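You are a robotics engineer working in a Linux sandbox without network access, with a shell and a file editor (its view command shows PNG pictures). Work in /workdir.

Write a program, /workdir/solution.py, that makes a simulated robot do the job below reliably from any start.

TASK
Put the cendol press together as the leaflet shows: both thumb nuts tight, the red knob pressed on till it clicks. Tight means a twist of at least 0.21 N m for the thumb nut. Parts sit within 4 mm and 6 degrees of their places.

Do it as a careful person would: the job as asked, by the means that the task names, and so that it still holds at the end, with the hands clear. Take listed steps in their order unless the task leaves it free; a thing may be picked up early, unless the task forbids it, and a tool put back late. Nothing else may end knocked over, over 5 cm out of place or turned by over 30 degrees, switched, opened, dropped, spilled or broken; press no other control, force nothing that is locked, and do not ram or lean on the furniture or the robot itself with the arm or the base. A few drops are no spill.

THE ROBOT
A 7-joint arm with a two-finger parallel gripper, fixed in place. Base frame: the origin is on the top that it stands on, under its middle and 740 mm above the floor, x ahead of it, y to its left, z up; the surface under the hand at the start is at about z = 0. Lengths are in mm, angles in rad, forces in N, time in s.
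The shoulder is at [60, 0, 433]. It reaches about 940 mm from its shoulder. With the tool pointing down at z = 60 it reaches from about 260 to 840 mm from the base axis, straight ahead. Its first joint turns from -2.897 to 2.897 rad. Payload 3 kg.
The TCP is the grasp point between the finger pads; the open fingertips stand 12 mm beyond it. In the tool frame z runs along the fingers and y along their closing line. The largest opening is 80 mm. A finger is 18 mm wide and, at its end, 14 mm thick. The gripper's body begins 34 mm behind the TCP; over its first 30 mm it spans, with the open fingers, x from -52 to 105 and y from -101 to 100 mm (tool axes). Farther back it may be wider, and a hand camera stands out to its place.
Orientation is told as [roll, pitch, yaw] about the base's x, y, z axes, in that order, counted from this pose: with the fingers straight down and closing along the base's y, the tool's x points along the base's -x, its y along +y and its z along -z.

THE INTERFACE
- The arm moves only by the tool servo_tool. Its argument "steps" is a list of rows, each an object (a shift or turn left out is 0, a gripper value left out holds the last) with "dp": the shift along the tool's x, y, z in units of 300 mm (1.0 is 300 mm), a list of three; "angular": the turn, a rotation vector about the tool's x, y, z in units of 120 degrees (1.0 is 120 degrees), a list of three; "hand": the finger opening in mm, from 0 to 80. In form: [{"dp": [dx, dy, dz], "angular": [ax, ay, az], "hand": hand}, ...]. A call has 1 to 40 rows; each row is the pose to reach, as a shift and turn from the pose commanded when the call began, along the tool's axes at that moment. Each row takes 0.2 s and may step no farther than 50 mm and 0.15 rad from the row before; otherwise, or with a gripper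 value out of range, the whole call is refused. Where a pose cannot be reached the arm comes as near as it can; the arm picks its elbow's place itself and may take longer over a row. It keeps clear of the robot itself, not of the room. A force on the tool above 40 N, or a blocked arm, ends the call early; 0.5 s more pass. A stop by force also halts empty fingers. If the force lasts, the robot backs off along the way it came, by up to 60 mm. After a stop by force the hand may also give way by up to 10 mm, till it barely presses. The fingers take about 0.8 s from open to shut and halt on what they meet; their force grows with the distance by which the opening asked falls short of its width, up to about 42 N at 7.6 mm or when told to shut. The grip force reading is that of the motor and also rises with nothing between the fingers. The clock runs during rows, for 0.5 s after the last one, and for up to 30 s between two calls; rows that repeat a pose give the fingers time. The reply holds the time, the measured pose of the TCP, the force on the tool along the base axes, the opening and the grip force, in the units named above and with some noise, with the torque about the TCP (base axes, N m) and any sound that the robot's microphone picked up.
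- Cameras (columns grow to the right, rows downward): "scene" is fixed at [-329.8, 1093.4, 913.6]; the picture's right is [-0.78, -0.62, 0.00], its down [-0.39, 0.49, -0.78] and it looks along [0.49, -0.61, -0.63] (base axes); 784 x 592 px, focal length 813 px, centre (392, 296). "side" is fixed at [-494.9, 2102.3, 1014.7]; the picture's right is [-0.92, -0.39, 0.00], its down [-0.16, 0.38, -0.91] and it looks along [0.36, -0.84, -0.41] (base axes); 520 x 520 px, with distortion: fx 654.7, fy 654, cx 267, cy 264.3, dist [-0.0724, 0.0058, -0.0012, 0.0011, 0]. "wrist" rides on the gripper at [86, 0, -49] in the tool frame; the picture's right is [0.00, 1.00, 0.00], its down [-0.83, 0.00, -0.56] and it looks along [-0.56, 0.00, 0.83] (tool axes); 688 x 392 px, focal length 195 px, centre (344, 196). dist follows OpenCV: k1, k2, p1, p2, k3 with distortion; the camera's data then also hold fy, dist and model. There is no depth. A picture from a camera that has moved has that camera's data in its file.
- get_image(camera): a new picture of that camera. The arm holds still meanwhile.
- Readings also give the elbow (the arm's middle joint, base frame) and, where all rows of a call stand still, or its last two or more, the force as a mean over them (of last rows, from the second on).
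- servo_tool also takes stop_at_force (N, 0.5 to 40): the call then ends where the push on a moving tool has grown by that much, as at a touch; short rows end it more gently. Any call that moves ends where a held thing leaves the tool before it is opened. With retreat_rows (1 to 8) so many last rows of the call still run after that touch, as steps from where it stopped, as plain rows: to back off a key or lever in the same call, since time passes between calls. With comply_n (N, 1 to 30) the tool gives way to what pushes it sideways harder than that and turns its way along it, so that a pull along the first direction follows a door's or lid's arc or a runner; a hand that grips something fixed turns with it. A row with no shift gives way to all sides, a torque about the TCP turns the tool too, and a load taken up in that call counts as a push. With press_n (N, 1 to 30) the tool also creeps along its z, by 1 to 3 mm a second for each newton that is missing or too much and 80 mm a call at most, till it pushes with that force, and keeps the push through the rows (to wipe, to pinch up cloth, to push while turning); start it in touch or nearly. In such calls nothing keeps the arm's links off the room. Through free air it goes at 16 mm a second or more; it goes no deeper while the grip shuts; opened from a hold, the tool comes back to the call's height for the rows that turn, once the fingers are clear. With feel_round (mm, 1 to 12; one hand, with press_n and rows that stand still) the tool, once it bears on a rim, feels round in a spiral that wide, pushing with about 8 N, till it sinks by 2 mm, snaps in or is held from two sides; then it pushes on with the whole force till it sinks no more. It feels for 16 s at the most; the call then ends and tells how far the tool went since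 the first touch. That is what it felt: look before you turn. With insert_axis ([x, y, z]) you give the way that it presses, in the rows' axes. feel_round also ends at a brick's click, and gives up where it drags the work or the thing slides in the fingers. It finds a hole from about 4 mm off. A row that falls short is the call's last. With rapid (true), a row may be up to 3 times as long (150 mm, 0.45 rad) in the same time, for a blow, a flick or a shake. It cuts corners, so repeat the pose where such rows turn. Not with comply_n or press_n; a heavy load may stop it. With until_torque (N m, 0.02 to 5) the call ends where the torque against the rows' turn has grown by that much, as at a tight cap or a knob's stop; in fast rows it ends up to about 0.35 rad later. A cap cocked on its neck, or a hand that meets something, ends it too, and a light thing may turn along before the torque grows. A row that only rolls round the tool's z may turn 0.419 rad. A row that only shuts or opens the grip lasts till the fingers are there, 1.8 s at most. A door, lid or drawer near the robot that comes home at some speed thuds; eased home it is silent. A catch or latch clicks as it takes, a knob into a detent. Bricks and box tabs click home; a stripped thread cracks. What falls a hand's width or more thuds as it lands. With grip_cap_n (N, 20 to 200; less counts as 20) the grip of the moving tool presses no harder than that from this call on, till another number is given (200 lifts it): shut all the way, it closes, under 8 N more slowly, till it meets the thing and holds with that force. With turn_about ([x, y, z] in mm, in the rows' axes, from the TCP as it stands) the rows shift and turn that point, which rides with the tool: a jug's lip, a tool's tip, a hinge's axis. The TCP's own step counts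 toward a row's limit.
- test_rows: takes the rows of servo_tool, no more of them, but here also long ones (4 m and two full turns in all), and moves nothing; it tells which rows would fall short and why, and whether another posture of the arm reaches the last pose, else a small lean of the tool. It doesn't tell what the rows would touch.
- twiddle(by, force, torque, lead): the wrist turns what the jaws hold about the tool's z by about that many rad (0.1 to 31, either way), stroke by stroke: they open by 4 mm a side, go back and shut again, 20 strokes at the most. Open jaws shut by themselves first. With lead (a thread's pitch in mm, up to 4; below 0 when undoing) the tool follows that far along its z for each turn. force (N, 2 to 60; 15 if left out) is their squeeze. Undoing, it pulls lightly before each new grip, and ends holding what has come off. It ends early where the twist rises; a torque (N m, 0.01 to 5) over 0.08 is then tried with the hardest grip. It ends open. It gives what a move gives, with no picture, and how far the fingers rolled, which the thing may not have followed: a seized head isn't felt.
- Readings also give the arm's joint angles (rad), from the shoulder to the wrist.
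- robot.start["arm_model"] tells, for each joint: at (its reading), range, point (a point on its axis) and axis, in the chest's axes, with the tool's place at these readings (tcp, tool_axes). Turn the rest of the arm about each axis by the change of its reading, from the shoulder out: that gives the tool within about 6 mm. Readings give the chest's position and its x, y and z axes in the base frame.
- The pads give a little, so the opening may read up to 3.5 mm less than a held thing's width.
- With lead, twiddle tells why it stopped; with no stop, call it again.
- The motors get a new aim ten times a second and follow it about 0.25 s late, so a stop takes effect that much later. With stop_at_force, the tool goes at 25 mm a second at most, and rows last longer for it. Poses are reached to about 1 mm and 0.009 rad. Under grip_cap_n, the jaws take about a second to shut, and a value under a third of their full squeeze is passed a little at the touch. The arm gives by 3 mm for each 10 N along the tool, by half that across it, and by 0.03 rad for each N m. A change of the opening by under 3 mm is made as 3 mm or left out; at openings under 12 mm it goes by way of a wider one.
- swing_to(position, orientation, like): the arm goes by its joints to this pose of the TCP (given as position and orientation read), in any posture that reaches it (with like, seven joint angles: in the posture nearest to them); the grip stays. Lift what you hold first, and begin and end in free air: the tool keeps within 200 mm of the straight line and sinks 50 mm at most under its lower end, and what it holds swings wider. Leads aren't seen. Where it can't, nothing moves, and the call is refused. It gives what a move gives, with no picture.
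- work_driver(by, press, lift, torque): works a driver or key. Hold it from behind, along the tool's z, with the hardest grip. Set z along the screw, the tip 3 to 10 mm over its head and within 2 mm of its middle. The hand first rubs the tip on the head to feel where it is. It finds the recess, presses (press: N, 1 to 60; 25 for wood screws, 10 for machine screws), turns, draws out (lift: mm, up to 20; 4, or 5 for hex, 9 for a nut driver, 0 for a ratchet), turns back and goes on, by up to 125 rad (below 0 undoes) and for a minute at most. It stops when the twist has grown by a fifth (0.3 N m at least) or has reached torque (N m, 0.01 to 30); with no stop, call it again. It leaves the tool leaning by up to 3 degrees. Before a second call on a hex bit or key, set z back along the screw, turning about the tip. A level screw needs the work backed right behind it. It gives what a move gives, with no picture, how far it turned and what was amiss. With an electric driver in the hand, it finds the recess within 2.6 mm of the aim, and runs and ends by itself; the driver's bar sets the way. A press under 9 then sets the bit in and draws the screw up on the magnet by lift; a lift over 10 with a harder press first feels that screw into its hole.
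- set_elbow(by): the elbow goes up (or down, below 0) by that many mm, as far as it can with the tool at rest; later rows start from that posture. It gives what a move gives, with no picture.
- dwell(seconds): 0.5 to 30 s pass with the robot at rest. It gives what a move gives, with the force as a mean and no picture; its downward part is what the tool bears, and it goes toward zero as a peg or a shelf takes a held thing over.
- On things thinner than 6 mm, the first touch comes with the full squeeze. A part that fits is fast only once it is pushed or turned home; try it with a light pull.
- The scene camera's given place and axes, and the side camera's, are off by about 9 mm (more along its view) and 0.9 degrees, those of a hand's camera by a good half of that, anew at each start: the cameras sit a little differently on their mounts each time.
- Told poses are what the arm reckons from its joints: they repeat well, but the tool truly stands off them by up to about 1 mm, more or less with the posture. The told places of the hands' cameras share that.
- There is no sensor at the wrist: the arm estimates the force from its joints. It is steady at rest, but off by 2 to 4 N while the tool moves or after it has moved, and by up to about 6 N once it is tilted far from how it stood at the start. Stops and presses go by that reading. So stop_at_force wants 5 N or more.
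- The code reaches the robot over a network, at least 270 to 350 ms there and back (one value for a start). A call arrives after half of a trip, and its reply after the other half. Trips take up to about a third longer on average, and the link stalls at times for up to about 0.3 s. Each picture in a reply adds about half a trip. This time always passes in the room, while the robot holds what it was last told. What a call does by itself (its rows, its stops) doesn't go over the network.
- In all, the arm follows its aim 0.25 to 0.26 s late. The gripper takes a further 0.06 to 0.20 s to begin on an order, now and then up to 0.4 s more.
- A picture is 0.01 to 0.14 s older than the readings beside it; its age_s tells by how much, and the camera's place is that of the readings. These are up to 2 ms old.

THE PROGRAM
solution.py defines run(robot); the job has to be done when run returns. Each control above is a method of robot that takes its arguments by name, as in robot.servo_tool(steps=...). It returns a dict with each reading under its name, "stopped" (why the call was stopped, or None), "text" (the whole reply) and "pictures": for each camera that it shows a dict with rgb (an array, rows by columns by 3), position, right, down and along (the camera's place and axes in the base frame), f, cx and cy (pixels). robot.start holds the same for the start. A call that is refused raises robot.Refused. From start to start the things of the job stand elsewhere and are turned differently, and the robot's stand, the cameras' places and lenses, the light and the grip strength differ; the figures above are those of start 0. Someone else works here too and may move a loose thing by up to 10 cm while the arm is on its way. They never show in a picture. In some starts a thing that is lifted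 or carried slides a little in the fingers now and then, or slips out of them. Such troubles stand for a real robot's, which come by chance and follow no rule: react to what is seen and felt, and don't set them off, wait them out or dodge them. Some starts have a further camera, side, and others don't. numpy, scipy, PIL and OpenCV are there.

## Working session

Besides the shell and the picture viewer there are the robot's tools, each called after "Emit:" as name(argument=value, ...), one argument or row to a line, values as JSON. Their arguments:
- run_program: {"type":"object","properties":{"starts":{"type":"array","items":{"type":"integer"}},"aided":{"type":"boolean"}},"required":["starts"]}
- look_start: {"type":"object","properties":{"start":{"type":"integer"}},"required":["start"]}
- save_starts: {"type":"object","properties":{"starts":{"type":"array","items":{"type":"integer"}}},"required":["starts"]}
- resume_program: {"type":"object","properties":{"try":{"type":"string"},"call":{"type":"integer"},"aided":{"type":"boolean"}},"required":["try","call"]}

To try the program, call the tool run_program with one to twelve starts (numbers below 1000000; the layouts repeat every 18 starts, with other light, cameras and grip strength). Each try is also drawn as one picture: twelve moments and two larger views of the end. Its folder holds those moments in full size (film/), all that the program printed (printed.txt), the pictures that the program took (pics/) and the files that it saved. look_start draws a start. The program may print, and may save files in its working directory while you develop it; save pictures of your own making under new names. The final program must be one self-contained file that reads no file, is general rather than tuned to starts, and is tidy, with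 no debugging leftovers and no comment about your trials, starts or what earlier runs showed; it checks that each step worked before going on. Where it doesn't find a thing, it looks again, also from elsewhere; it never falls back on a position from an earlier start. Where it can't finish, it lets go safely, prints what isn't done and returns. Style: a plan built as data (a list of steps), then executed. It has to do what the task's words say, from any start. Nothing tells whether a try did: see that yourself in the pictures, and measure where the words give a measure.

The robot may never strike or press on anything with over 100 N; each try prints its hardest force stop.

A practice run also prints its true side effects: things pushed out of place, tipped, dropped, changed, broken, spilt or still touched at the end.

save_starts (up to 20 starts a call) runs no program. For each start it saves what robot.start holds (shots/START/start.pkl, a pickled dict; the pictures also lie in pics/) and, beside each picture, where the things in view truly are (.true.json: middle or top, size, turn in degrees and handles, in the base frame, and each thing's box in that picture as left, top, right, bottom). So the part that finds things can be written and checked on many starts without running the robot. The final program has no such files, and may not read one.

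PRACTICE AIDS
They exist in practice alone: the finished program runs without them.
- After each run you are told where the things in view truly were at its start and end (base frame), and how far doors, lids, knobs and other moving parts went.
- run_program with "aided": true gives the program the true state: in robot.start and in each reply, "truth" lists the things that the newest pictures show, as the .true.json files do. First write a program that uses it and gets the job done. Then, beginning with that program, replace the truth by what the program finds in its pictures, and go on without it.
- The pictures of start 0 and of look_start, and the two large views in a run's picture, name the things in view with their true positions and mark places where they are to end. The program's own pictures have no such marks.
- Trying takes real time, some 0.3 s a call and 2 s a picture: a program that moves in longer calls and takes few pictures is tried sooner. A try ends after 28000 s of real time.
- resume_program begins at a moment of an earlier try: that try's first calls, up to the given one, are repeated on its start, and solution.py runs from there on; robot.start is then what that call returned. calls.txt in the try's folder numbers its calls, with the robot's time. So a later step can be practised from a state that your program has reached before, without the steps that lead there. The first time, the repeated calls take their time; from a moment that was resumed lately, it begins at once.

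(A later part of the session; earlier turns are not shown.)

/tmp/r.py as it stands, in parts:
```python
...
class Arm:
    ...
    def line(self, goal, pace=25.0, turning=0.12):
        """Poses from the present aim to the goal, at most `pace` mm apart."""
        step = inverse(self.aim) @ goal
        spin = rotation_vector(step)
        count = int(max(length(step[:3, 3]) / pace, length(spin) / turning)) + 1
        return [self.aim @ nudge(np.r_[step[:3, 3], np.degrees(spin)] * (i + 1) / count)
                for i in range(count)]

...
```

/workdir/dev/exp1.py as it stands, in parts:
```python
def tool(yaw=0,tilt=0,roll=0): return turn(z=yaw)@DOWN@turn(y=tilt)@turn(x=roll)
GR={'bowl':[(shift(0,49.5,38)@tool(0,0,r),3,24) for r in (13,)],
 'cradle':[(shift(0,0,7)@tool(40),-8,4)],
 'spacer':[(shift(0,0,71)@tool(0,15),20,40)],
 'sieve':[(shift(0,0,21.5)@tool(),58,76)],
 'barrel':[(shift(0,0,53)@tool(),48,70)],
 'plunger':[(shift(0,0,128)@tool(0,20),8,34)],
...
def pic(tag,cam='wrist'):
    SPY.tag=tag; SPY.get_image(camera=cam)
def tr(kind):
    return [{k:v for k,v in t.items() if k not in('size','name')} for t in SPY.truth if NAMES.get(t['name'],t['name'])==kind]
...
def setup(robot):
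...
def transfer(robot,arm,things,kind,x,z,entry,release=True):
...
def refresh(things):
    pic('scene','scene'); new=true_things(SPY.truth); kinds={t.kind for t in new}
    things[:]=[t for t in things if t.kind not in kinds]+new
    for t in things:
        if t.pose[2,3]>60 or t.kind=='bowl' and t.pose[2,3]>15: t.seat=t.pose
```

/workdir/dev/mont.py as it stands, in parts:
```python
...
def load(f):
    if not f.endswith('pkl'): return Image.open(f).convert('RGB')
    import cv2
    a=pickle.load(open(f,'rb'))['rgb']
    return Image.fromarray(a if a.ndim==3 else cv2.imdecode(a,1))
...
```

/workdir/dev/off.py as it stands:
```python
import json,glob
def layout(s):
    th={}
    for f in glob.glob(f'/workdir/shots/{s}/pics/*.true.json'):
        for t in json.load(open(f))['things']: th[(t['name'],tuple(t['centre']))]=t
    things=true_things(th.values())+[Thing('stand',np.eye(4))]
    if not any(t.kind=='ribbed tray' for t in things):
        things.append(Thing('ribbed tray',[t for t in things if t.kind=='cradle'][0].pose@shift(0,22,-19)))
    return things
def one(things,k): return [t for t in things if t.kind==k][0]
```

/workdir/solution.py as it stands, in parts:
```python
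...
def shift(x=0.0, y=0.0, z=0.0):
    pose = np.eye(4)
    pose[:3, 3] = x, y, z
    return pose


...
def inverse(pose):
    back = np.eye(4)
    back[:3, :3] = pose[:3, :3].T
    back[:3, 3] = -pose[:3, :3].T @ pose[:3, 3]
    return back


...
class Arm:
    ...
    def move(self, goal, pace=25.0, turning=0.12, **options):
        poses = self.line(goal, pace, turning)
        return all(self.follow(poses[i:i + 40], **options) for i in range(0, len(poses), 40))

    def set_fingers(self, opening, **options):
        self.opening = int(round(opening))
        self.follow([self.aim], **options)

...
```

```bash
cd /workdir && cat src/[a-d]_*.py dev/spy.py dev/exp1.py - > solution.py <<'EOF'
START=16
def run(robot):
    robot,arm,things=setup(robot); refresh(things)
    def st(tag): pic(tag); t=tr('nut')[0]; print(tag,t['centre'],t['yaw'],t['foot_top_z'],tr('base')[0]['centre'],tr('base')[0]['yaw'],'yaw',round(np.degrees(arm.reply['orientation'][2])),arm.reply['moment'],arm.force,arm.width,(arm.reply['stopped'] or '')[:150])
    x,y=arm.pose[:2,3]; z=arm.pose[2,3]-1; mid=-11
    def at(a): return shift(x,y,z)@tool(mid+a)
    tight=0
    for i in range(30):
        arm.set_fingers(40); arm.move(at(55),turning=0.14); arm.set_fingers(0); m0=arm.reply['moment'][2]
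        z-=0.38
        ok=arm.move(at(-55),turning=0.1,until_torque=0.4); st(f'{i} {m0}')
        if not ok:
            tight+=1; z+=0.38
            if tight==2: break
    arm.set_fingers(40); arm.move(at(55),turning=0.14); arm.move(at(40),turning=0.05); arm.set_fingers(0); st('slow')
    for a in range(38,10,-2):
        arm.move(at(a)); st(str(a))
EOF
```

```text
(no output)
```

Emit:
resume_program(
  try="016_start16",
  call=375,
  aided=true,
)

```text
start 16: the program ran to its end; ended at 896 s after 144 calls; force stops 0; side effects: press nut is still touched; picture: runs/018_start16/film.png
truly, at the start (base frame, mm): press base middle [303.0, 274.0, 89.0], turned 169.0 degrees; enamel bowl middle [345.0, 475.0, 24.0], turned -90.0 degrees; spacer middle [360.0, 85.0, 41.0], turned -90.0 degrees; spacer middle [360.0, -65.0, 41.0], turned -90.0 degrees; cradle plate middle [263.0, 10.0, 23.0], turned -90.0 degrees; yoke bar middle [190.0, 10.0, 25.0], turned -90.0 degrees; sieve cup middle [210.0, 617.0, 15.0], turned -90.0 degrees; barrel middle [370.0, 617.0, 34.0], turned -90.0 degrees; plunger middle [290.0, 617.0, 78.0], turned -90.0 degrees; barrel lid middle [186.0, 449.0, 12.0], turned -69.0 degrees; thumb nut middle [360.0, 38.0, 12.0], turned -90.0 degrees; thumb nut middle [360.0, -18.0, 12.0], turned -90.0 degrees; palm knob middle [307.0, 563.0, 20.0], turned -92.0 degrees; draining tray middle [285.0, 535.0, 7.0], turned -90.0 degrees; cendol press leaflet middle [543.0, 352.0, 133.0], turned -90.0 degrees
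truly, at the end (base frame, mm): press base middle [303.0, 273.0, 89.0], turned 168.0 degrees; enamel bowl middle [302.0, 274.0, 38.0], turned -174.0 degrees; spacer middle [228.0, 289.0, 115.0], turned -52.0 degrees; spacer middle [377.0, 258.0, 115.0], turned -31.0 degrees; cradle plate middle [303.0, 274.0, 74.0], turned -11.0 degrees; yoke bar middle [302.0, 274.0, 158.0], turned 169.0 degrees; sieve cup middle [302.0, 274.0, 82.0], turned -71.0 degrees; barrel middle [301.0, 274.0, 112.0], turned 88.0 degrees; plunger middle [302.0, 274.0, 156.0], turned -112.0 degrees; barrel lid middle [301.0, 274.0, 144.0], turned -114.0 degrees; thumb nut middle [228.0, 289.0, 172.0], turned -10.0 degrees; thumb nut middle [360.0, -18.0, 12.0], turned -90.0 degrees; palm knob middle [307.0, 563.0, 20.0], turned -92.0 degrees; draining tray middle [285.0, 535.0, 7.0], turned -90.0 degrees; cendol press leaflet middle [543.0, 352.0, 133.0], turned -90.0 degrees; ribbed tray middle [285.0, 10.0, 10.0], turned -90.0 degrees
.0] 113.0 [165.0, 181.0] [303.0, 273.0, 89.0] 169.0 yaw -67 [0.11, 0.27, 0.13] [ 5.  -2.5  0.4] 28.2 
19 0.07 [228.0, 289.0, 172.0] 6.0 [164.0, 180.0] [303.0, 273.0, 89.0] 169.0 yaw -66 [0.08, -0.09, 0.31] [-0.6 -2.1  3.3] 28.2 
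20 0.1 [228.0, 289.0, 172.0] -5.0 [164.0, 180.0] [303.0, 273.0, 89.0] 169.0 yaw 30 [0.12, -0.11, 0.15] [-1.3 -1.4  2.9] 28.2 stopped in row 3: the torque grew by the amount asked; the commanded pose is now the measured one
21 0.07 [228.0, 289.0, 172.0] -6.0 [164.0, 180.0] [303.0, 273.0, 89.0] 169.0 yaw 30 [-0.1, -0.04, 0.22] [ 0.8 -0.3  0.4] 28.2 stopped in row 4: the torque grew by the amount asked; the commanded pose is now the measured one
slow [228.0, 289.0, 172.0] -6.0 [164.0, 180.0] [303.0, 273.0, 89.0] 169.0 yaw 30 [0.02, 0.17, 0.2] [ 1.8  -1.76  0.95] 28.2 
38 [228.0, 289.0, 172.0] -7.0 [164.0, 180.0] [303.0, 273.0, 89.0] 168.0 yaw 28 [0.19, 0.3, 0.49] [ 2.5 -1.8 -0.4] 28.2 
36 [228.0, 289.0, 172.0] -8.0 [164.0, 180.0] [303.0, 273.0, 89.0] 168.0 yaw 26 [0.06, 0.38, 0.54] [ 2.2 -1.4 -0.5] 28.2 
34 [228.0, 289.0, 172.0] -9.0 [164.0, 180.0] [303.0, 273.0, 89.0] 168.0 yaw 24 [0.09, 0.25, 0.54] [ 1.4 -1.3 -0.9] 28.5 
32 [228.0, 289.0, 172.0] -9.0 [164.0, 180.0] [303.0, 273.0, 89.0] 168.0 yaw 22 [0.11, 0.17, 0.57] [ 1.3 -0.4 -1.1] 28.8 
30 [228.0, 289.0, 172.0] -9.0 [164.0, 180.0] [303.0, 273.0, 89.0] 168.0 yaw 20 [0.01, 0.23, 0.47] [ 1.5  0.6 -0.1] 28.8 
28 [228.0, 289.0, 172.0] -10.0 [164.0, 180.0] [303.0, 273.0, 89.0] 168.0 yaw 18 [0.07, 0.19, 0.38] [ 0.6 -0.6 -0.9] 29.1 
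26 [228.0, 289.0, 172.0] -10.0 [164.0, 180.0] [303.0, 273.0, 89.0] 168.0 yaw 16 [0.26, 0.15, 0.4] [ 0.4 -1.1 -1.7] 29.1 
24 [228.0, 289.0, 172.0] -10.0 [164.0, 180.0] [303.0, 273.0, 89.0] 168.0 yaw 14 [0.17, 0.22, 0.51] [ 1.3 -0.8 -1.7] 29.4 
22 [228.0, 289.0, 172.0] -10.0 [164.0, 180.0] [303.0, 273.0, 89.0] 168.0 yaw 12 [0.01, 0.25, 0.58] [ 2.3 -0.2 -1.9] 29.4 
20 [228.0, 289.0, 172.0] -10.0 [164.0, 180.0] [303.0, 273.0, 89.0] 168.0 yaw 10 [0.06, 0.17, 0.49] [ 1.4  0.  -0.3] 29.4 
18 [228.0, 289.0, 172.0] -10.0 [164.0, 180.0] [303.0, 273.0, 89.0] 168.0 yaw 8 [-0.11, 0.2, 0.43] [ 1.6  0.7 -0.1] 29.4 
16 [228.0, 289.0, 172.0] -10.0 [164.0, 180.0] [303.0, 273.0, 89.0] 168.0 yaw 6 [0.09, 0.22, 0.37] [ 1.5 -0.7  0.9] 29.4 
14 [228.0, 289.0, 172.0] -10.0 [164.0, 180.0] [303.0, 273.0, 89.0] 168.0 yaw 4 [0.14, 0.17, 0.21] [ 0.  -0.5  0.2] 29.4 
12 [228.0, 289.0, 172.0] -10.0 [164.0, 180.0] [303.0, 273.0, 89.0] 168.0 yaw 1 [-0.19, -0.03, 0.23] [-2.2 -1.3  8. ] 29.4
```

```bash
cd /workdir && head -20 runs/018_start16/printed.txt | sed 's/\[303.0, 27..0, 89.0\]//'| cut -c1-150;  grep -v -E "picture|>>" runs/018_start16/log.txt | sed -n '5,13p' | cut -c1-200
```

```text
0 0.29 [229.0, 289.0, 179.0] -101.0 [171.0, 187.0]  169.0 yaw -66 [0.15, 0.01, 0.18] [ 0.7 -0.9  0. ] 28.2 
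1 0.18 [229.0, 289.0, 179.0] 149.0 [171.0, 187.0]  169.0 yaw -66 [-0.04, 0.05, 0.15] [ 0.7 -0.4 -0.3] 28.2 
2 0.19 [229.0, 289.0, 179.0] 41.0 [171.0, 187.0]  169.0 yaw -66 [0.11, 0.32, 0.1] [ 2.  -2.2  0.4] 28.2 
3 0.06 [229.0, 289.0, 178.0] -67.0 [170.0, 186.0]  169.0 yaw -66 [0.07, 0.3, 0.14] [ 1.9  0.  -1.2] 28.2 
4 0.16 [229.0, 289.0, 178.0] -175.0 [170.0, 186.0]  169.0 yaw -66 [0.12, 0.19, 0.05] [ 1.2 -1.4 -0.2] 28.2 
5 0.19 [229.0, 289.0, 177.0] 77.0 [169.0, 185.0]  169.0 yaw -66 [0.25, 0.01, 0.13] [-0.8 -2.2  0.8] 28.2 
6 0.07 [229.0, 289.0, 177.0] -31.0 [169.0, 185.0]  169.0 yaw -66 [0.0, 0.12, 0.13] [ 1.2 -0.4 -0.2] 28.2 
7 0.14 [229.0, 289.0, 177.0] -139.0 [169.0, 185.0]  169.0 yaw -66 [-0.04, 0.14, 0.14] [ 0.2 -0.4  1.4] 28.2 
8 0.17 [229.0, 289.0, 176.0] 113.0 [168.0, 184.0]  169.0 yaw -66 [0.1, 0.02, 0.13] [ 0.  -1.  -1.2] 28.2 
9 0.17 [229.0, 289.0, 176.0] 5.0 [168.0, 184.0]  169.0 yaw -66 [0.03, 0.07, 0.15] [-1.  -1.3  0.6] 28.2 
10 0.25 [229.0, 289.0, 176.0] -103.0 [168.0, 184.0]  169.0 yaw -66 [0.07, 0.05, 0.2] [ 1.3 -0.4  0.9] 28.2 
11 0.15 [229.0, 289.0, 175.0] 149.0 [167.0, 183.0]  169.0 yaw -66 [-0.13, 0.17, 0.17] [1.2 0.1 1.4] 28.2 
12 0.2 [229.0, 289.0, 175.0] 41.0 [167.0, 183.0]  169.0 yaw -66 [0.12, 0.31, 0.13] [ 2.5 -1.1  1. ] 28.2 
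13 0.19 [228.0, 289.0, 174.0] -67.0 [166.0, 182.0]  169.0 yaw -66 [0.04, 0.36, 0.19] [ 1.9 -1.1  2.7] 28.2 
14 0.06 [228.0, 289.0, 174.0] -174.0 [166.0, 182.0]  169.0 yaw -66 [0.12, 0.33, 0.09] [ 4.  -3.4  0.5] 28.2 
15 0.21 [228.0, 289.0, 174.0] 78.0 [166.0, 182.0]  169.0 yaw -66 [0.13, 0.45, 0.2] [ 2.9 -2.2  1.3] 28.2 
16 0.31 [228.0, 289.0, 173.0] -30.0 [165.0, 181.0]  169.0 yaw -66 [0.1, 0.35, 0.15] [ 4.8 -2.7 -0.7] 28.2 
17 0.14 [228.0, 289.0, 173.0] -138.0 [165.0, 181.0]  169.0 yaw -66 [-0.07, 0.06, 0.19] [ 1.4 -1.3  0.3] 28.2 
18 0.12 [228.0, 289.0, 173.0] 113.0 [165.0, 181.0]  169.0 yaw -67 [0.11, 0.27, 0.13] [ 5.  -2.5  0.4] 28.2 
19 0.07 [228.0, 289.0, 172.0] 6.0 [164.0, 180.0]  169.0 yaw -66 [0.08, -0.09, 0.31] [-0.6 -2.1  3.3] 28.2 
7 t625.5 servo1  p[228.6,288.9,187.3] o[0.002,0.001,-1.152] F[0.1,-0.8,0.0] M[0.15,0.01,0.2] w40.3/0.1 q[-0.4,-0.43,1.71,2.83,1.09,0.49,1.44]  {'mean force': [0.13,-0.96,0.01]}
8 t629.1 servo14  p[228.5,288.6,187.2] o[0.003,0.002,0.768] F[0.2,-1.7,1.1] M[0.21,0.05,0.19] w40.3/0.1 q[-0.42,-0.09,1.57,2.91,0.4,0.25,-0.01]  
9 t630.4 servo1  p[228.7,288.5,187.2] o[0.003,0.002,0.764] F[1.1,-2.4,1.4] M[0.18,0.04,0.18] w28.2/25.2 q[-0.42,-0.09,1.57,2.91,0.41,0.25,-0.01]  {'mean force': [0.69,-2.12,1.36]}
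10 t635.2 servo20 {'until_torque': 0.4} p[228.8,288.5,186.8] o[0.003,0.002,-1.157] F[0.7,-0.4,-0.3] M[-0.04,0.05,0.15] w28.2/25.1 q[-0.41,-0.42,1.72,2.84,1.08,0.47,1.45]  
12 t637.0 servo1  p[228.8,288.6,186.8] o[0.003,0.002,-1.155] F[0.4,0.6,-0.2] M[-0.05,0.05,0.13] w40.3/0.1 q[-0.41,-0.42,1.72,2.84,1.08,0.47,1.45]  {'mean force': [0.39,0.45,-0.2]}
13 t640.7 servo14  p[228.5,288.5,186.7] o[0.005,0.002,0.768] F[1.5,-1.2,-0.3] M[0.1,0.19,0.17] w40.3/0.1 q[-0.44,-0.09,1.59,2.91,0.41,0.25,-0.01]  
14 t642.1 servo1  p[228.7,288.3,186.7] o[0.005,0.002,0.763] F[2.0,-1.4,0.0] M[0.08,0.18,0.19] w28.5/24.9 q[-0.44,-0.09,1.59,2.91,0.41,0.25,-0.01]  {'mean force': [1.73,-1.27,-0.15]}
15 t647.0 servo20 {'until_torque': 0.4} p[228.8,288.7,186.3] o[0.004,0.005,-1.154] F[2.0,-2.2,0.4] M[0.11,0.32,0.1] w28.2/25.0 q[-0.41,-0.42,1.72,2.83,1.09,0.48,1.44]  
17 t648.7 servo1  p[228.8,288.7,186.3] o[0.004,0.005,-1.154] F[1.6,-1.6,0.3] M[0.13,0.32,0.09] w40.3/0.1 q[-0.41,-0.42,1.72,2.83,1.09,0.48,1.44]  {'mean force': [1.61,-1.68,0.33]}
```

```bash
cd /workdir && cat src/[a-d]_*.py dev/spy.py dev/exp1.py - > solution.py <<'EOF'
START=16
def run(robot):
    robot,arm,things=setup(robot); refresh(things)
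    arm.set_fingers(44); arm.move(shift(z=50)@arm.aim)
    GR['knob']=[(shift(0,0,24)@tool(0,15),40,60)]
    th,G,S=transfer(robot,arm,things,'knob',0,233,230,release=False)
    def st(tag): pic(tag); t=tr('knob')[0]; print(tag,t['centre'],t['tilt'],t['foot_top_z'],round((arm.pose@inverse(G))[2,3],1),arm.force,arm.width,arm.reply.get('heard',''),(arm.reply['stopped'] or '')[:50])
    for i in range(22):
        arm.move(shift(z=-1)@arm.aim); st(str(i))
        if arm.force[2]>30: break
    arm.set_fingers(56); st('open'); arm.move(shift(z=40)@arm.aim); st('off')
EOF
```

```text
(no output)
```

Emit:
resume_program(
  try="016_start16",
  call=375,
  aided=true,
)

```text
start 16: the program ran to its end; ended at 682 s after 69 calls; force stops 0; side effects: none; picture: runs/019_start16/film.png
truly, at the start (base frame, mm): press base middle [303.0, 274.0, 89.0], turned 169.0 degrees; enamel bowl middle [345.0, 475.0, 24.0], turned -90.0 degrees; spacer middle [360.0, 85.0, 41.0], turned -90.0 degrees; spacer middle [360.0, -65.0, 41.0], turned -90.0 degrees; cradle plate middle [263.0, 10.0, 23.0], turned -90.0 degrees; yoke bar middle [190.0, 10.0, 25.0], turned -90.0 degrees; sieve cup middle [210.0, 617.0, 15.0], turned -90.0 degrees; barrel middle [370.0, 617.0, 34.0], turned -90.0 degrees; plunger middle [290.0, 617.0, 78.0], turned -90.0 degrees; barrel lid middle [186.0, 449.0, 12.0], turned -69.0 degrees; thumb nut middle [360.0, 38.0, 12.0], turned -90.0 degrees; thumb nut middle [360.0, -18.0, 12.0], turned -90.0 degrees; palm knob middle [307.0, 563.0, 20.0], turned -92.0 degrees; draining tray middle [285.0, 535.0, 7.0], turned -90.0 degrees; cendol press leaflet middle [543.0, 352.0, 133.0], turned -90.0 degrees
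truly, at the end (base frame, mm): press base middle [303.0, 274.0, 89.0], turned 169.0 degrees; enamel bowl middle [302.0, 274.0, 38.0], turned -174.0 degrees; spacer middle [229.0, 289.0, 115.0], turned -52.0 degrees; spacer middle [378.0, 259.0, 115.0], turned -30.0 degrees; cradle plate middle [303.0, 274.0, 74.0], turned -11.0 degrees; yoke bar middle [303.0, 274.0, 158.0], turned 169.0 degrees; sieve cup middle [303.0, 274.0, 82.0], turned -71.0 degrees; barrel middle [302.0, 274.0, 112.0], turned 88.0 degrees; plunger middle [303.0, 274.0, 156.0], turned -112.0 degrees; barrel lid middle [303.0, 274.0, 144.0], turned -114.0 degrees; thumb nut middle [229.0, 289.0, 180.0], turned 10.0 degrees; thumb nut middle [360.0, -18.0, 12.0], turned -90.0 degrees; palm knob middle [303.0, 274.0, 238.0], turned -112.0 degrees; cendol press leaflet middle [543.0, 352.0, 133.0], turned -90.0 degrees; draining tray middle [285.0, 535.0, 7.0], turned -90.0 degrees; ribbed tray middle [285.0, 10.0, 10.0], turned -90.0 degrees
knob pick (array([ 1.17,  0.84, -0.03,  1.67,  0.07,  0.89,  0.09]), np.float64(0.8471763391273577), 150) place (array([ 0.83, -0.11, -0.  ,  2.64,  0.05,  0.87,  0.11]), np.float64(0.29797263414548), 230)
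0 [303.0, 274.0, 243.0] 0 [228.0, 259.0] 228.2 [ 0.9 -0.9 -0.7] 39.1  
1 [303.0, 274.0, 242.0] 0 [227.0, 258.0] 227.0 [ 0.6 -1.2 -0.7] 39.1  
2 [303.0, 274.0, 241.0] 0 [226.0, 257.0] 225.9 [ 0.3 -0.6  0.1] 39.1  
3 [303.0, 274.0, 240.0] 0 [225.0, 256.0] 224.7 [-0.5 -0.3  0.6] 39.1  
4 [303.0, 275.0, 239.0] 0 [224.0, 255.0] 224.1 [ 0.  -0.6  1. ] 39.1  
5 [303.0, 275.0, 239.0] 0 [224.0, 255.0] 224.0 [-0.3 -0.8  3.1] 39.1  
6 [303.0, 275.0, 239.0] 0 [224.0, 255.0] 223.9 [-0.9 -1.2  5.7] 39.1  
7 [303.0, 275.0, 239.0] 0 [224.0, 255.0] 224.0 [-1.4 -1.7  8.2] 39.1  
8 [303.0, 275.0, 239.0] 0 [223.0, 255.0] 223.9 [-1.4 -1.8 10.6] 39.1  
9 [304.0, 276.0, 239.0] 0 [223.0, 255.0] 223.8 [-1.5 -1.8 13.1] 39.1  
10 [304.0, 276.0, 239.0] 0 [223.0, 255.0] 223.7 [-2.  -1.8 15.4] 39.1  
11 [304.0, 276.0, 238.0] 1 [222.0, 254.0] 222.7 [-1.9 -2.3 15.6] 39.1 snap 
12 [304.0, 276.0, 238.0] 1 [222.0, 254.0] 222.7 [-1.9 -2.1 17.5] 39.1  
13 [304.0, 276.0, 238.0] 1 [222.0, 254.0] 222.6 [-2.  -2.3 20.3] 39.1  
14 [305.0, 277.0, 238.0] 1 [222.0, 254.0] 222.7 [-2.8 -3.2 23.2] 39.1  
15 [305.0, 277.0, 238.0] 1 [222.0, 254.0] 222.6 [-3.8 -4.3 26.4] 39.1  
16 [305.0, 277.0, 238.0] 1 [222.0, 254.0] 222.5 [-3.3 -3.7 28.7] 39.1  
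17 [305.0, 277.0, 238.0] 1 [222.0, 254.0] 221.9 [-3.7 -3.8 30. ] 39.1  
18 [305.0, 277.0, 238.0] 1 [222.0, 254.0] 221.3 [-3.2 -3.4 30.4] 39.1  
open [303.0, 274.0, 238.0] 0 [223.0, 254.0] 221.6 [ 0.65 -1.85 -1.49] 56.1  
off [303.0, 274.0, 238.0] 0 [223.0, 254.0] 249.1 [ 0.3 -1.  -1.3] 56.1
```

```bash
cd /workdir && cat > /tmp/l.py <<'EOF'
import pickle
np.set_printoptions(precision=0,suppress=True,linewidth=250)
for s in range(18):
    d=pickle.load(open(f'shots/{s}/start.pkl','rb')); c=d['pictures']['scene']; p=np.array(c['position']); a=np.array(c['along'])
    print(s,np.array(d['position']),d['orientation'],list(d['pictures']),'scene aims at',p-a*p[2]/a[2], d['pictures']['wrist']['f'])
d=pickle.load(open('shots/0/start.pkl','rb')); c=d['pictures']['side']
def ray(c,u,v): return np.array(c['position']),np.array(c['along'])+np.array(c['right'])*(u-c['cx'])/c['f']+np.array(c['down'])*(v-c['cy'])/c['f']
for u,v in ((53,380),(233,237),(325,457),(400,310)):
    p,r=ray(c,u,v); print('table',p-r*p[2]/r[2])
for u,v in ((5,88),(90,93),(289,38),(232,45)):
    p,r=ray(c,u,v); print('cab',[p+r*(x-p[0])/r[0] for x in (760,720,450,400)])
EOF
cat src/[a-d]_*.py dev/spy.py dev/off.py /tmp/l.py > /tmp/r.py && python3 /tmp/r.py
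```

```text
0 [513. 189. 312.] [0.0, 0.0, 0.002] ['scene', 'wrist', 'side'] scene aims at [381. 204.   0.] 195.3
1 [-72. 464. 357.] [0.003, 0.0, 0.0] ['scene', 'wrist', 'side'] scene aims at [382. 265.   0.] 195.3
2 [514. -17. 352.] [0.0, -0.002, -0.002] ['scene', 'wrist', 'side'] scene aims at [ 352. -115.    0.] 195.3
3 [125. 437. 255.] [0.0, 0.0, 0.0] ['scene', 'wrist', 'side'] scene aims at [147. 195.   0.] 195.3
4 [519. 211. 334.] [0.0, 0.0, 0.0] ['scene', 'wrist', 'side'] scene aims at [299. 285.   0.] 195.3
5 [469. 124. 290.] [0.0, 0.0, 0.002] ['scene', 'wrist', 'side'] scene aims at [384. 213.   0.] 195.3
6 [431. 220. 342.] [0.0, 0.0, 0.0] ['scene', 'wrist', 'side'] scene aims at [218.  41.   0.] 195.3
7 [ 453. -136.  257.] [0.0, 0.0, 0.0] ['scene', 'wrist', 'side'] scene aims at [357. -45.   0.] 195.3
8 [444. 150. 298.] [0.0, 0.0, 0.002] ['scene', 'wrist', 'side'] scene aims at [321. 274.   0.] 195.3
9 [ 86. 460. 326.] [0.0, 0.0, 0.004] ['scene', 'wrist', 'side'] scene aims at [209. 114.   0.] 195.3
10 [182. 465. 298.] [0.0, 0.0, 0.002] ['scene', 'wrist', 'side'] scene aims at [243. 423.   0.] 195.3
11 [517. 215. 253.] [0.0, 0.0, 0.0] ['scene', 'wrist', 'side'] scene aims at [297. 135.   0.] 195.3
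12 [ 13. 398. 348.] [0.002, 0.0, 0.0] ['scene', 'wrist', 'side'] scene aims at [320. 334.   0.] 195.3
13 [-11. 402. 355.] [-0.005, 0.0, 0.005] ['scene', 'wrist', 'side'] scene aims at [360. 245.   0.] 195.3
14 [ 59. 544. 291.] [0.0, 0.0, 0.0] ['scene', 'wrist', 'side'] scene aims at [133. 171.   0.] 195.3
15 [521. 108. 250.] [0.0, 0.0, 0.0] ['scene', 'wrist', 'side'] scene aims at [386. -94.   0.] 195.3
16 [260. 410. 315.] [0.0, 0.0, 0.0] ['scene', 'wrist', 'side'] scene aims at [309. 323.   0.] 195.3
17 [484.  36. 301.] [0.0, 0.0, -0.002] ['scene', 'wrist', 'side'] scene aims at [ 445. -132.    0.] 195.3
table [623. 959.   0.]
table [ 628. -171.    0.]
table [-153.  962.    0.]
table [-154.  193.    0.]
cab [array([760., 824., 746.]), array([720., 864., 754.]), array([ 450., 1139.,  812.]), array([ 400., 1190.,  823.])]
cab [array([760., 493., 682.]), array([720., 544., 693.]), array([450., 890., 764.]), array([400., 954., 778.])]
cab [array([  760., -1123.,   702.]), array([  720., -1020.,   712.]), array([ 450., -326.,  779.]), array([ 400., -198.,  792.])]
cab [array([ 760., -470.,  729.]), array([ 720., -388.,  738.]), array([450., 165., 799.]), array([400., 268., 811.])]
```

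```bash
cd /workdir && cat > /tmp/l.py <<'EOF'
import pickle
np.set_printoptions(precision=0,suppress=True,linewidth=250)
ims=[]
for s in (0,3,10,16,2,7):
    d=pickle.load(open(f'shots/{s}/start.pkl','rb')); c=d['pictures']['scene']
    X,Y=np.meshgrid(np.arange(-200,1100,3.),np.arange(1000,-800,-3.)); P=np.dstack([X,Y,0*X])-c['position']
    z=P@c['along']; u=P@c['right']/z*c['f']+c['cx']; v=P@c['down']/z*c['f']+c['cy']
    im=cv2.remap(c['rgb'],u.astype('f4'),v.astype('f4'),1)
    for x in range(-200,1100,200): cv2.line(im,((x+200)//3,0),((x+200)//3,600),(255,0,0) if x==0 else (255,255,0),1); cv2.putText(im,str(x),((x+200)//3,10),0,.35,(255,0,255))
    for y in range(-800,1000,200): cv2.line(im,(0,(1000-y)//3),(500,(1000-y)//3),(255,0,0) if y==0 else (255,255,0),1)
    ims.append(im)
cv2.imwrite('v/a.png',np.vstack([np.hstack(ims[:3]),np.hstack(ims[3:])])[...,::-1])
EOF
cat src/[a-d]_*.py /tmp/l.py > /tmp/r.py && python3 /tmp/r.py
```

```text
(no output)
```

View /workdir/v/a.png

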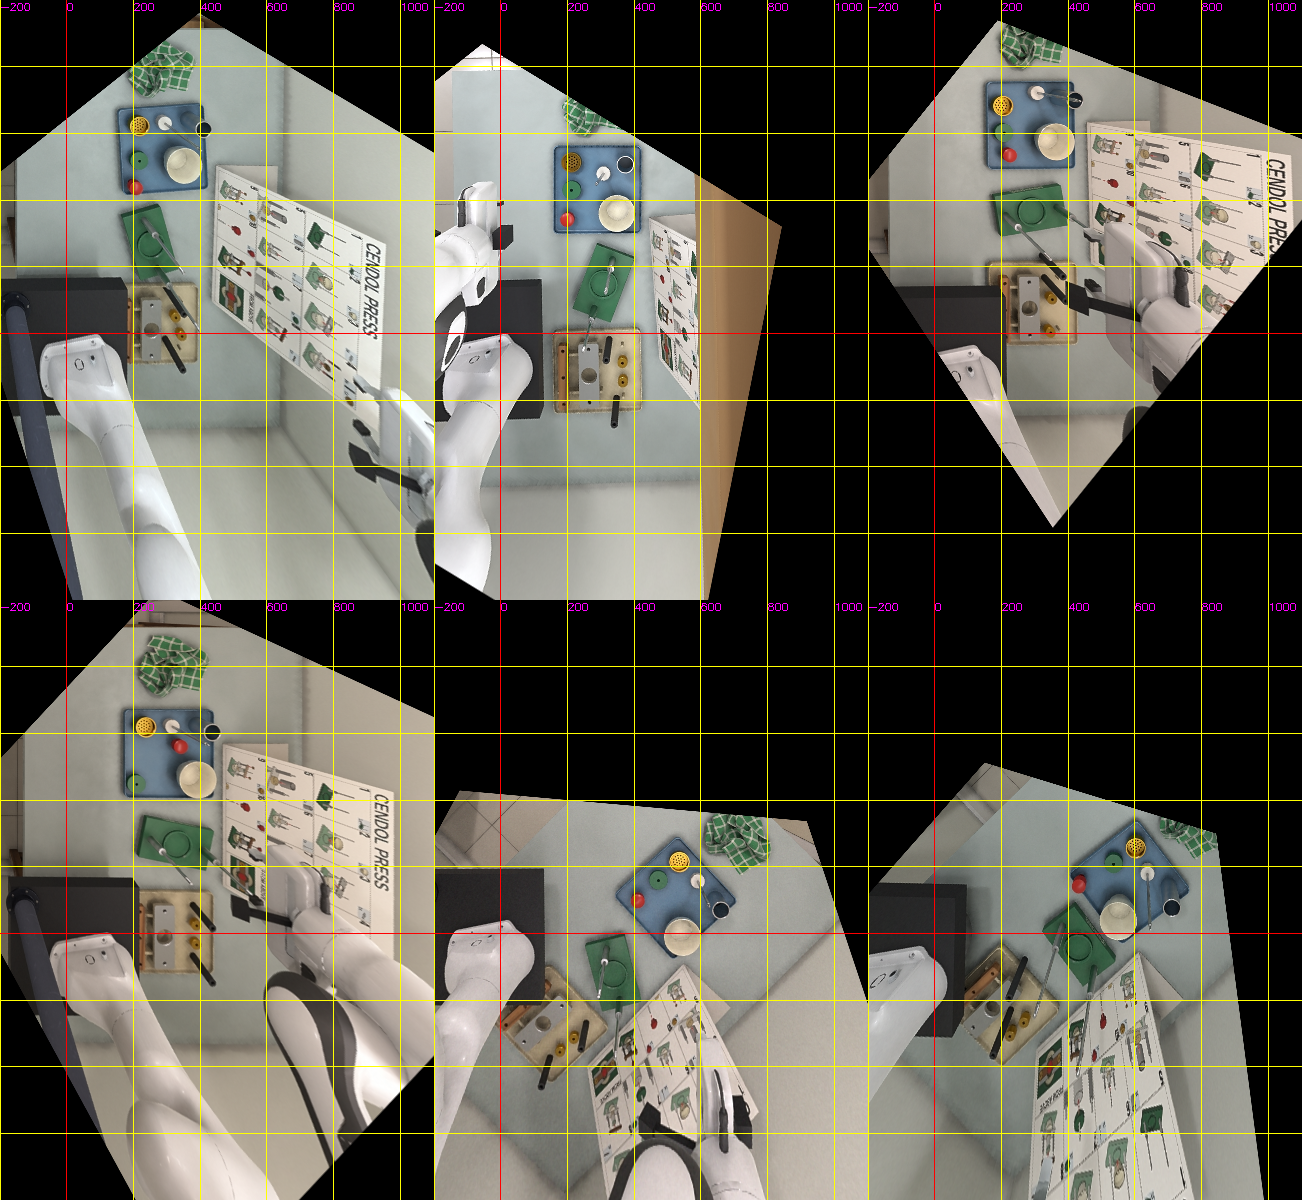

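```bash
cd /workdir && ls && ls src dev runs && cat src/a_geometry.py src/b_things.py
```

```text
dev
pics
runs
shots
solution.py
src
start0
v
dev:
ba.py
base.py
exp1.py
kin0.py
lg.sh
mont.py
off.py
ortho.py
spy.py

runs:
002_start0
003_start7
004_start14
005_start7
006_start7
007_start16
008_start16
009_start16
010_start16
011_start16
012_start16
013_start16
014_start16
015_start16
016_start16
017_start16
018_start16
019_start16

src:
a_geometry.py
b_things.py
c_kinematics.py
d_arm.py
"""Assemble the cendol press.

The hand camera is calibrated on the spot, the parts are found by fitting their edges to its
pictures, and every move is checked against a model of what stands on the table. The job itself
is the list PLAN at the end of the file. Lengths are in mm; poses are 4 x 4 matrices.
"""
import re
from dataclasses import dataclass, field
from functools import lru_cache
from itertools import product

import cv2
import numpy as np
from scipy.spatial.transform import Rotation

# ------------------------------------------------------------------------------------ geometry

UP = np.array([0.0, 0.0, 1.0])


class Trouble(Exception):
    """A step did not go as it should."""


def shift(x=0.0, y=0.0, z=0.0):
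    pose = np.eye(4)
    pose[:3, 3] = x, y, z
    return pose


def turn(x=0.0, y=0.0, z=0.0):
    """The pose that turns by a rotation vector in degrees."""
    pose = np.eye(4)
    pose[:3, :3] = cv2.Rodrigues(np.radians([x, y, z]))[0]
    return pose


def nudge(six):
    """A small motion from three shifts and three turns in degrees."""
    return shift(*six[:3]) @ turn(*six[3:])


def inverse(pose):
    back = np.eye(4)
    back[:3, :3] = pose[:3, :3].T
    back[:3, 3] = -pose[:3, :3].T @ pose[:3, 3]
    return back


def apply(pose, points):
    return np.asarray(points, float) @ pose[:3, :3].T + pose[:3, 3]


def rotation_vector(pose):
    return Rotation.from_matrix(pose[:3, :3]).as_rotvec()


def heading(pose):
    return np.degrees(np.arctan2(pose[1, 0], pose[0, 0]))


def lean(pose):
    return np.degrees(np.arccos(np.clip(pose[2, 2], -1, 1)))


def wrap(degrees, period=360.0):
    return (degrees + period / 2) % period - period / 2


def length(vectors):
    return np.linalg.norm(vectors, axis=-1)


def unit(vectors):
    return vectors / np.maximum(length(vectors), 1e-9)[..., None]


def apart(a, b):
    """The level distance between two poses."""
    return length(a[:2, 3] - b[:2, 3])


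def ring(radius, z, count):
    angle = (np.arange(count) + 0.5) * 2 * np.pi / count
    return np.c_[radius * np.cos(angle), radius * np.sin(angle), np.full(count, float(z))]


class Box:
    """A solid block, given by its spans in the axes of `pose`."""

    def __init__(self, x, y, z, pose=np.eye(4)):
        spans = np.array([x, y, z], float)
        self.half = abs(spans[:, 1] - spans[:, 0]) / 2
        self.pose = pose @ shift(*spans.mean(1))
        self.back = inverse(self.pose)

    def distance(self, points):
        beyond = abs(apply(self.back, points)) - self.half
        return length(np.maximum(beyond, 0)) + np.minimum(beyond.max(-1), 0)

    def skin(self, step):
        axes = [np.linspace(-h, h, int(np.ceil(2 * h / step)) + 1) for h in self.half]
        grid = np.stack(np.meshgrid(*axes), -1).reshape(-1, 3)
        return apply(self.pose, grid[(abs(grid) > self.half - 1e-6).any(1)])


class Tube:
    """An upright cylinder, with a bore if one is given."""

    def __init__(self, radius, z, bore=0.0, x=0.0, y=0.0):
        self.radius, self.bore, self.z = radius, bore, z
        self.axis = np.array([x, y, 0.0])

    def distance(self, points):
        out = np.hypot(points[..., 0] - self.axis[0], points[..., 1] - self.axis[1])
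        side = np.maximum(out - self.radius, self.bore - out if self.bore else -np.inf)
        end = np.maximum(self.z[0] - points[..., 2], points[..., 2] - self.z[1])
        return (np.hypot(np.maximum(side, 0), np.maximum(end, 0))
                + np.minimum(np.maximum(side, end), 0))

    def skin(self, step):
        count = max(6, int(2 * np.pi * self.radius / step))
        levels = np.linspace(*self.z, int(np.ceil((self.z[1] - self.z[0]) / step)) + 1)
        return np.vstack([ring(self.radius, z, count) for z in levels]) + self.axis


# ----------------------------------------------------------------------- the things on the table
# Each thing has its origin in the middle of its foot and its length along x.

POST = 76.0
POST_TOP = 178.0


def tray_solids(x, y):
    return [Box((-x, x), (-y, y), (0, 4))] + [
        solid for s in (-1, 1) for solid in (Box((s * (x - 4), s * x), (-y, y), (0, 14)),
                                             Box((-x, x), (s * (y - 4), s * y), (0, 14)))]


SOLIDS = {
    "base": [Box((-100, 100), (-60, 60), (0, 18))] + [
        Tube(radius, (18, top), x=x) for x in (-POST, POST)
        for radius, top in ((10, 70), (4, POST_TOP))],
    "bowl": [Tube(34, (0, 4)), Tube(40, (4, 14), 31), Tube(47, (14, 27), 38),
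             Tube(52, (27, 41), 46)],
    "cradle": [Box((-92, -20), (-29, 29), (0, 8)), Box((20, 92), (-29, 29), (0, 8)),
               Box((-20, 20), (-29, -20), (0, 8)), Box((-20, 20), (20, 29), (0, 8))],
    "spacer": [Tube(10, (0, 74))],
    "sieve": [Tube(21.5, (0, 7)), Tube(29, (7, 11)), Tube(29, (7, 21), 25)],
    "barrel": [Tube(24, (0, 60), 21)],
    "plunger": [Tube(20.5, (0, 12)), Tube(4, (12, 138)), Tube(2.5, (138, 148))],
    "lid": [Tube(20, (0, 6)), Tube(26.5, (6, 16))],
    "yoke": [Box((-92, 92), (-14, 14), (0, 12))],
    "nut": [Tube(14.5, (0, 16))],
    "knob": [Tube(10.5, (0, 12)), Tube(20, (12, 25)), Tube(14, (25, 31))],
    "ribbed tray": tray_solids(120, 130) + [
        solid for s in (-1, 1) for solid in (Box((s * 51, s * 59), (-115, 15), (0, 19)),
                                             Tube(4, (0, 17), x=s * 75, y=75))],
    "blue tray": tray_solids(130, 130),
    "leaflet": [Box((-212, 212), (0, 60), (-30, 299), shift(y=-97) @ turn(x=-27))],
    "stand": [Box((-260, 146), (-130, 216), (70, 100)), Tube(125, (0, 70)),
              Box((-100, 75), (-98, 98), (100, 240)), Tube(92, (100, 330), x=60),
              Tube(100, (330, 490), x=60)],
}


@lru_cache(maxsize=None)
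def skin(kind):
    return np.vstack([solid.skin(40 if kind in ("stand", "leaflet") else 7)
                      for solid in SOLIDS[kind]])


@lru_cache(maxsize=None)
def bounds(kind):
    return skin(kind).min(0), skin(kind).max(0)


def height(kind):
    return bounds(kind)[1][2]


@dataclass(eq=False)
class Thing:
    kind: str
    pose: np.ndarray
    seat: np.ndarray = None     # its pose on the base, once it is built in

    def distance(self, points, within=30.0):
        """How far each point is from the thing, up to `within`."""
        local = apply(inverse(self.pose), points)
        low, high = bounds(self.kind)
        near = ((local > low - within - 2) & (local < high + within + 2)).all(-1)
        distance = np.full(near.shape, float(within))
        if near.any():
            distance[near] = np.minimum(within, np.min(
                [solid.distance(local[near]) for solid in SOLIDS[self.kind]], 0))
        return distance


def clearance(points, things, radii=0.0, within=30.0):
    """The least gap that points, or spheres round them, leave to the table and the things."""
    gaps = [thing.distance(points, within + np.max(radii)) for thing in things]
    return (np.min(gaps + [points[:, 2]], 0) - radii).min()
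```

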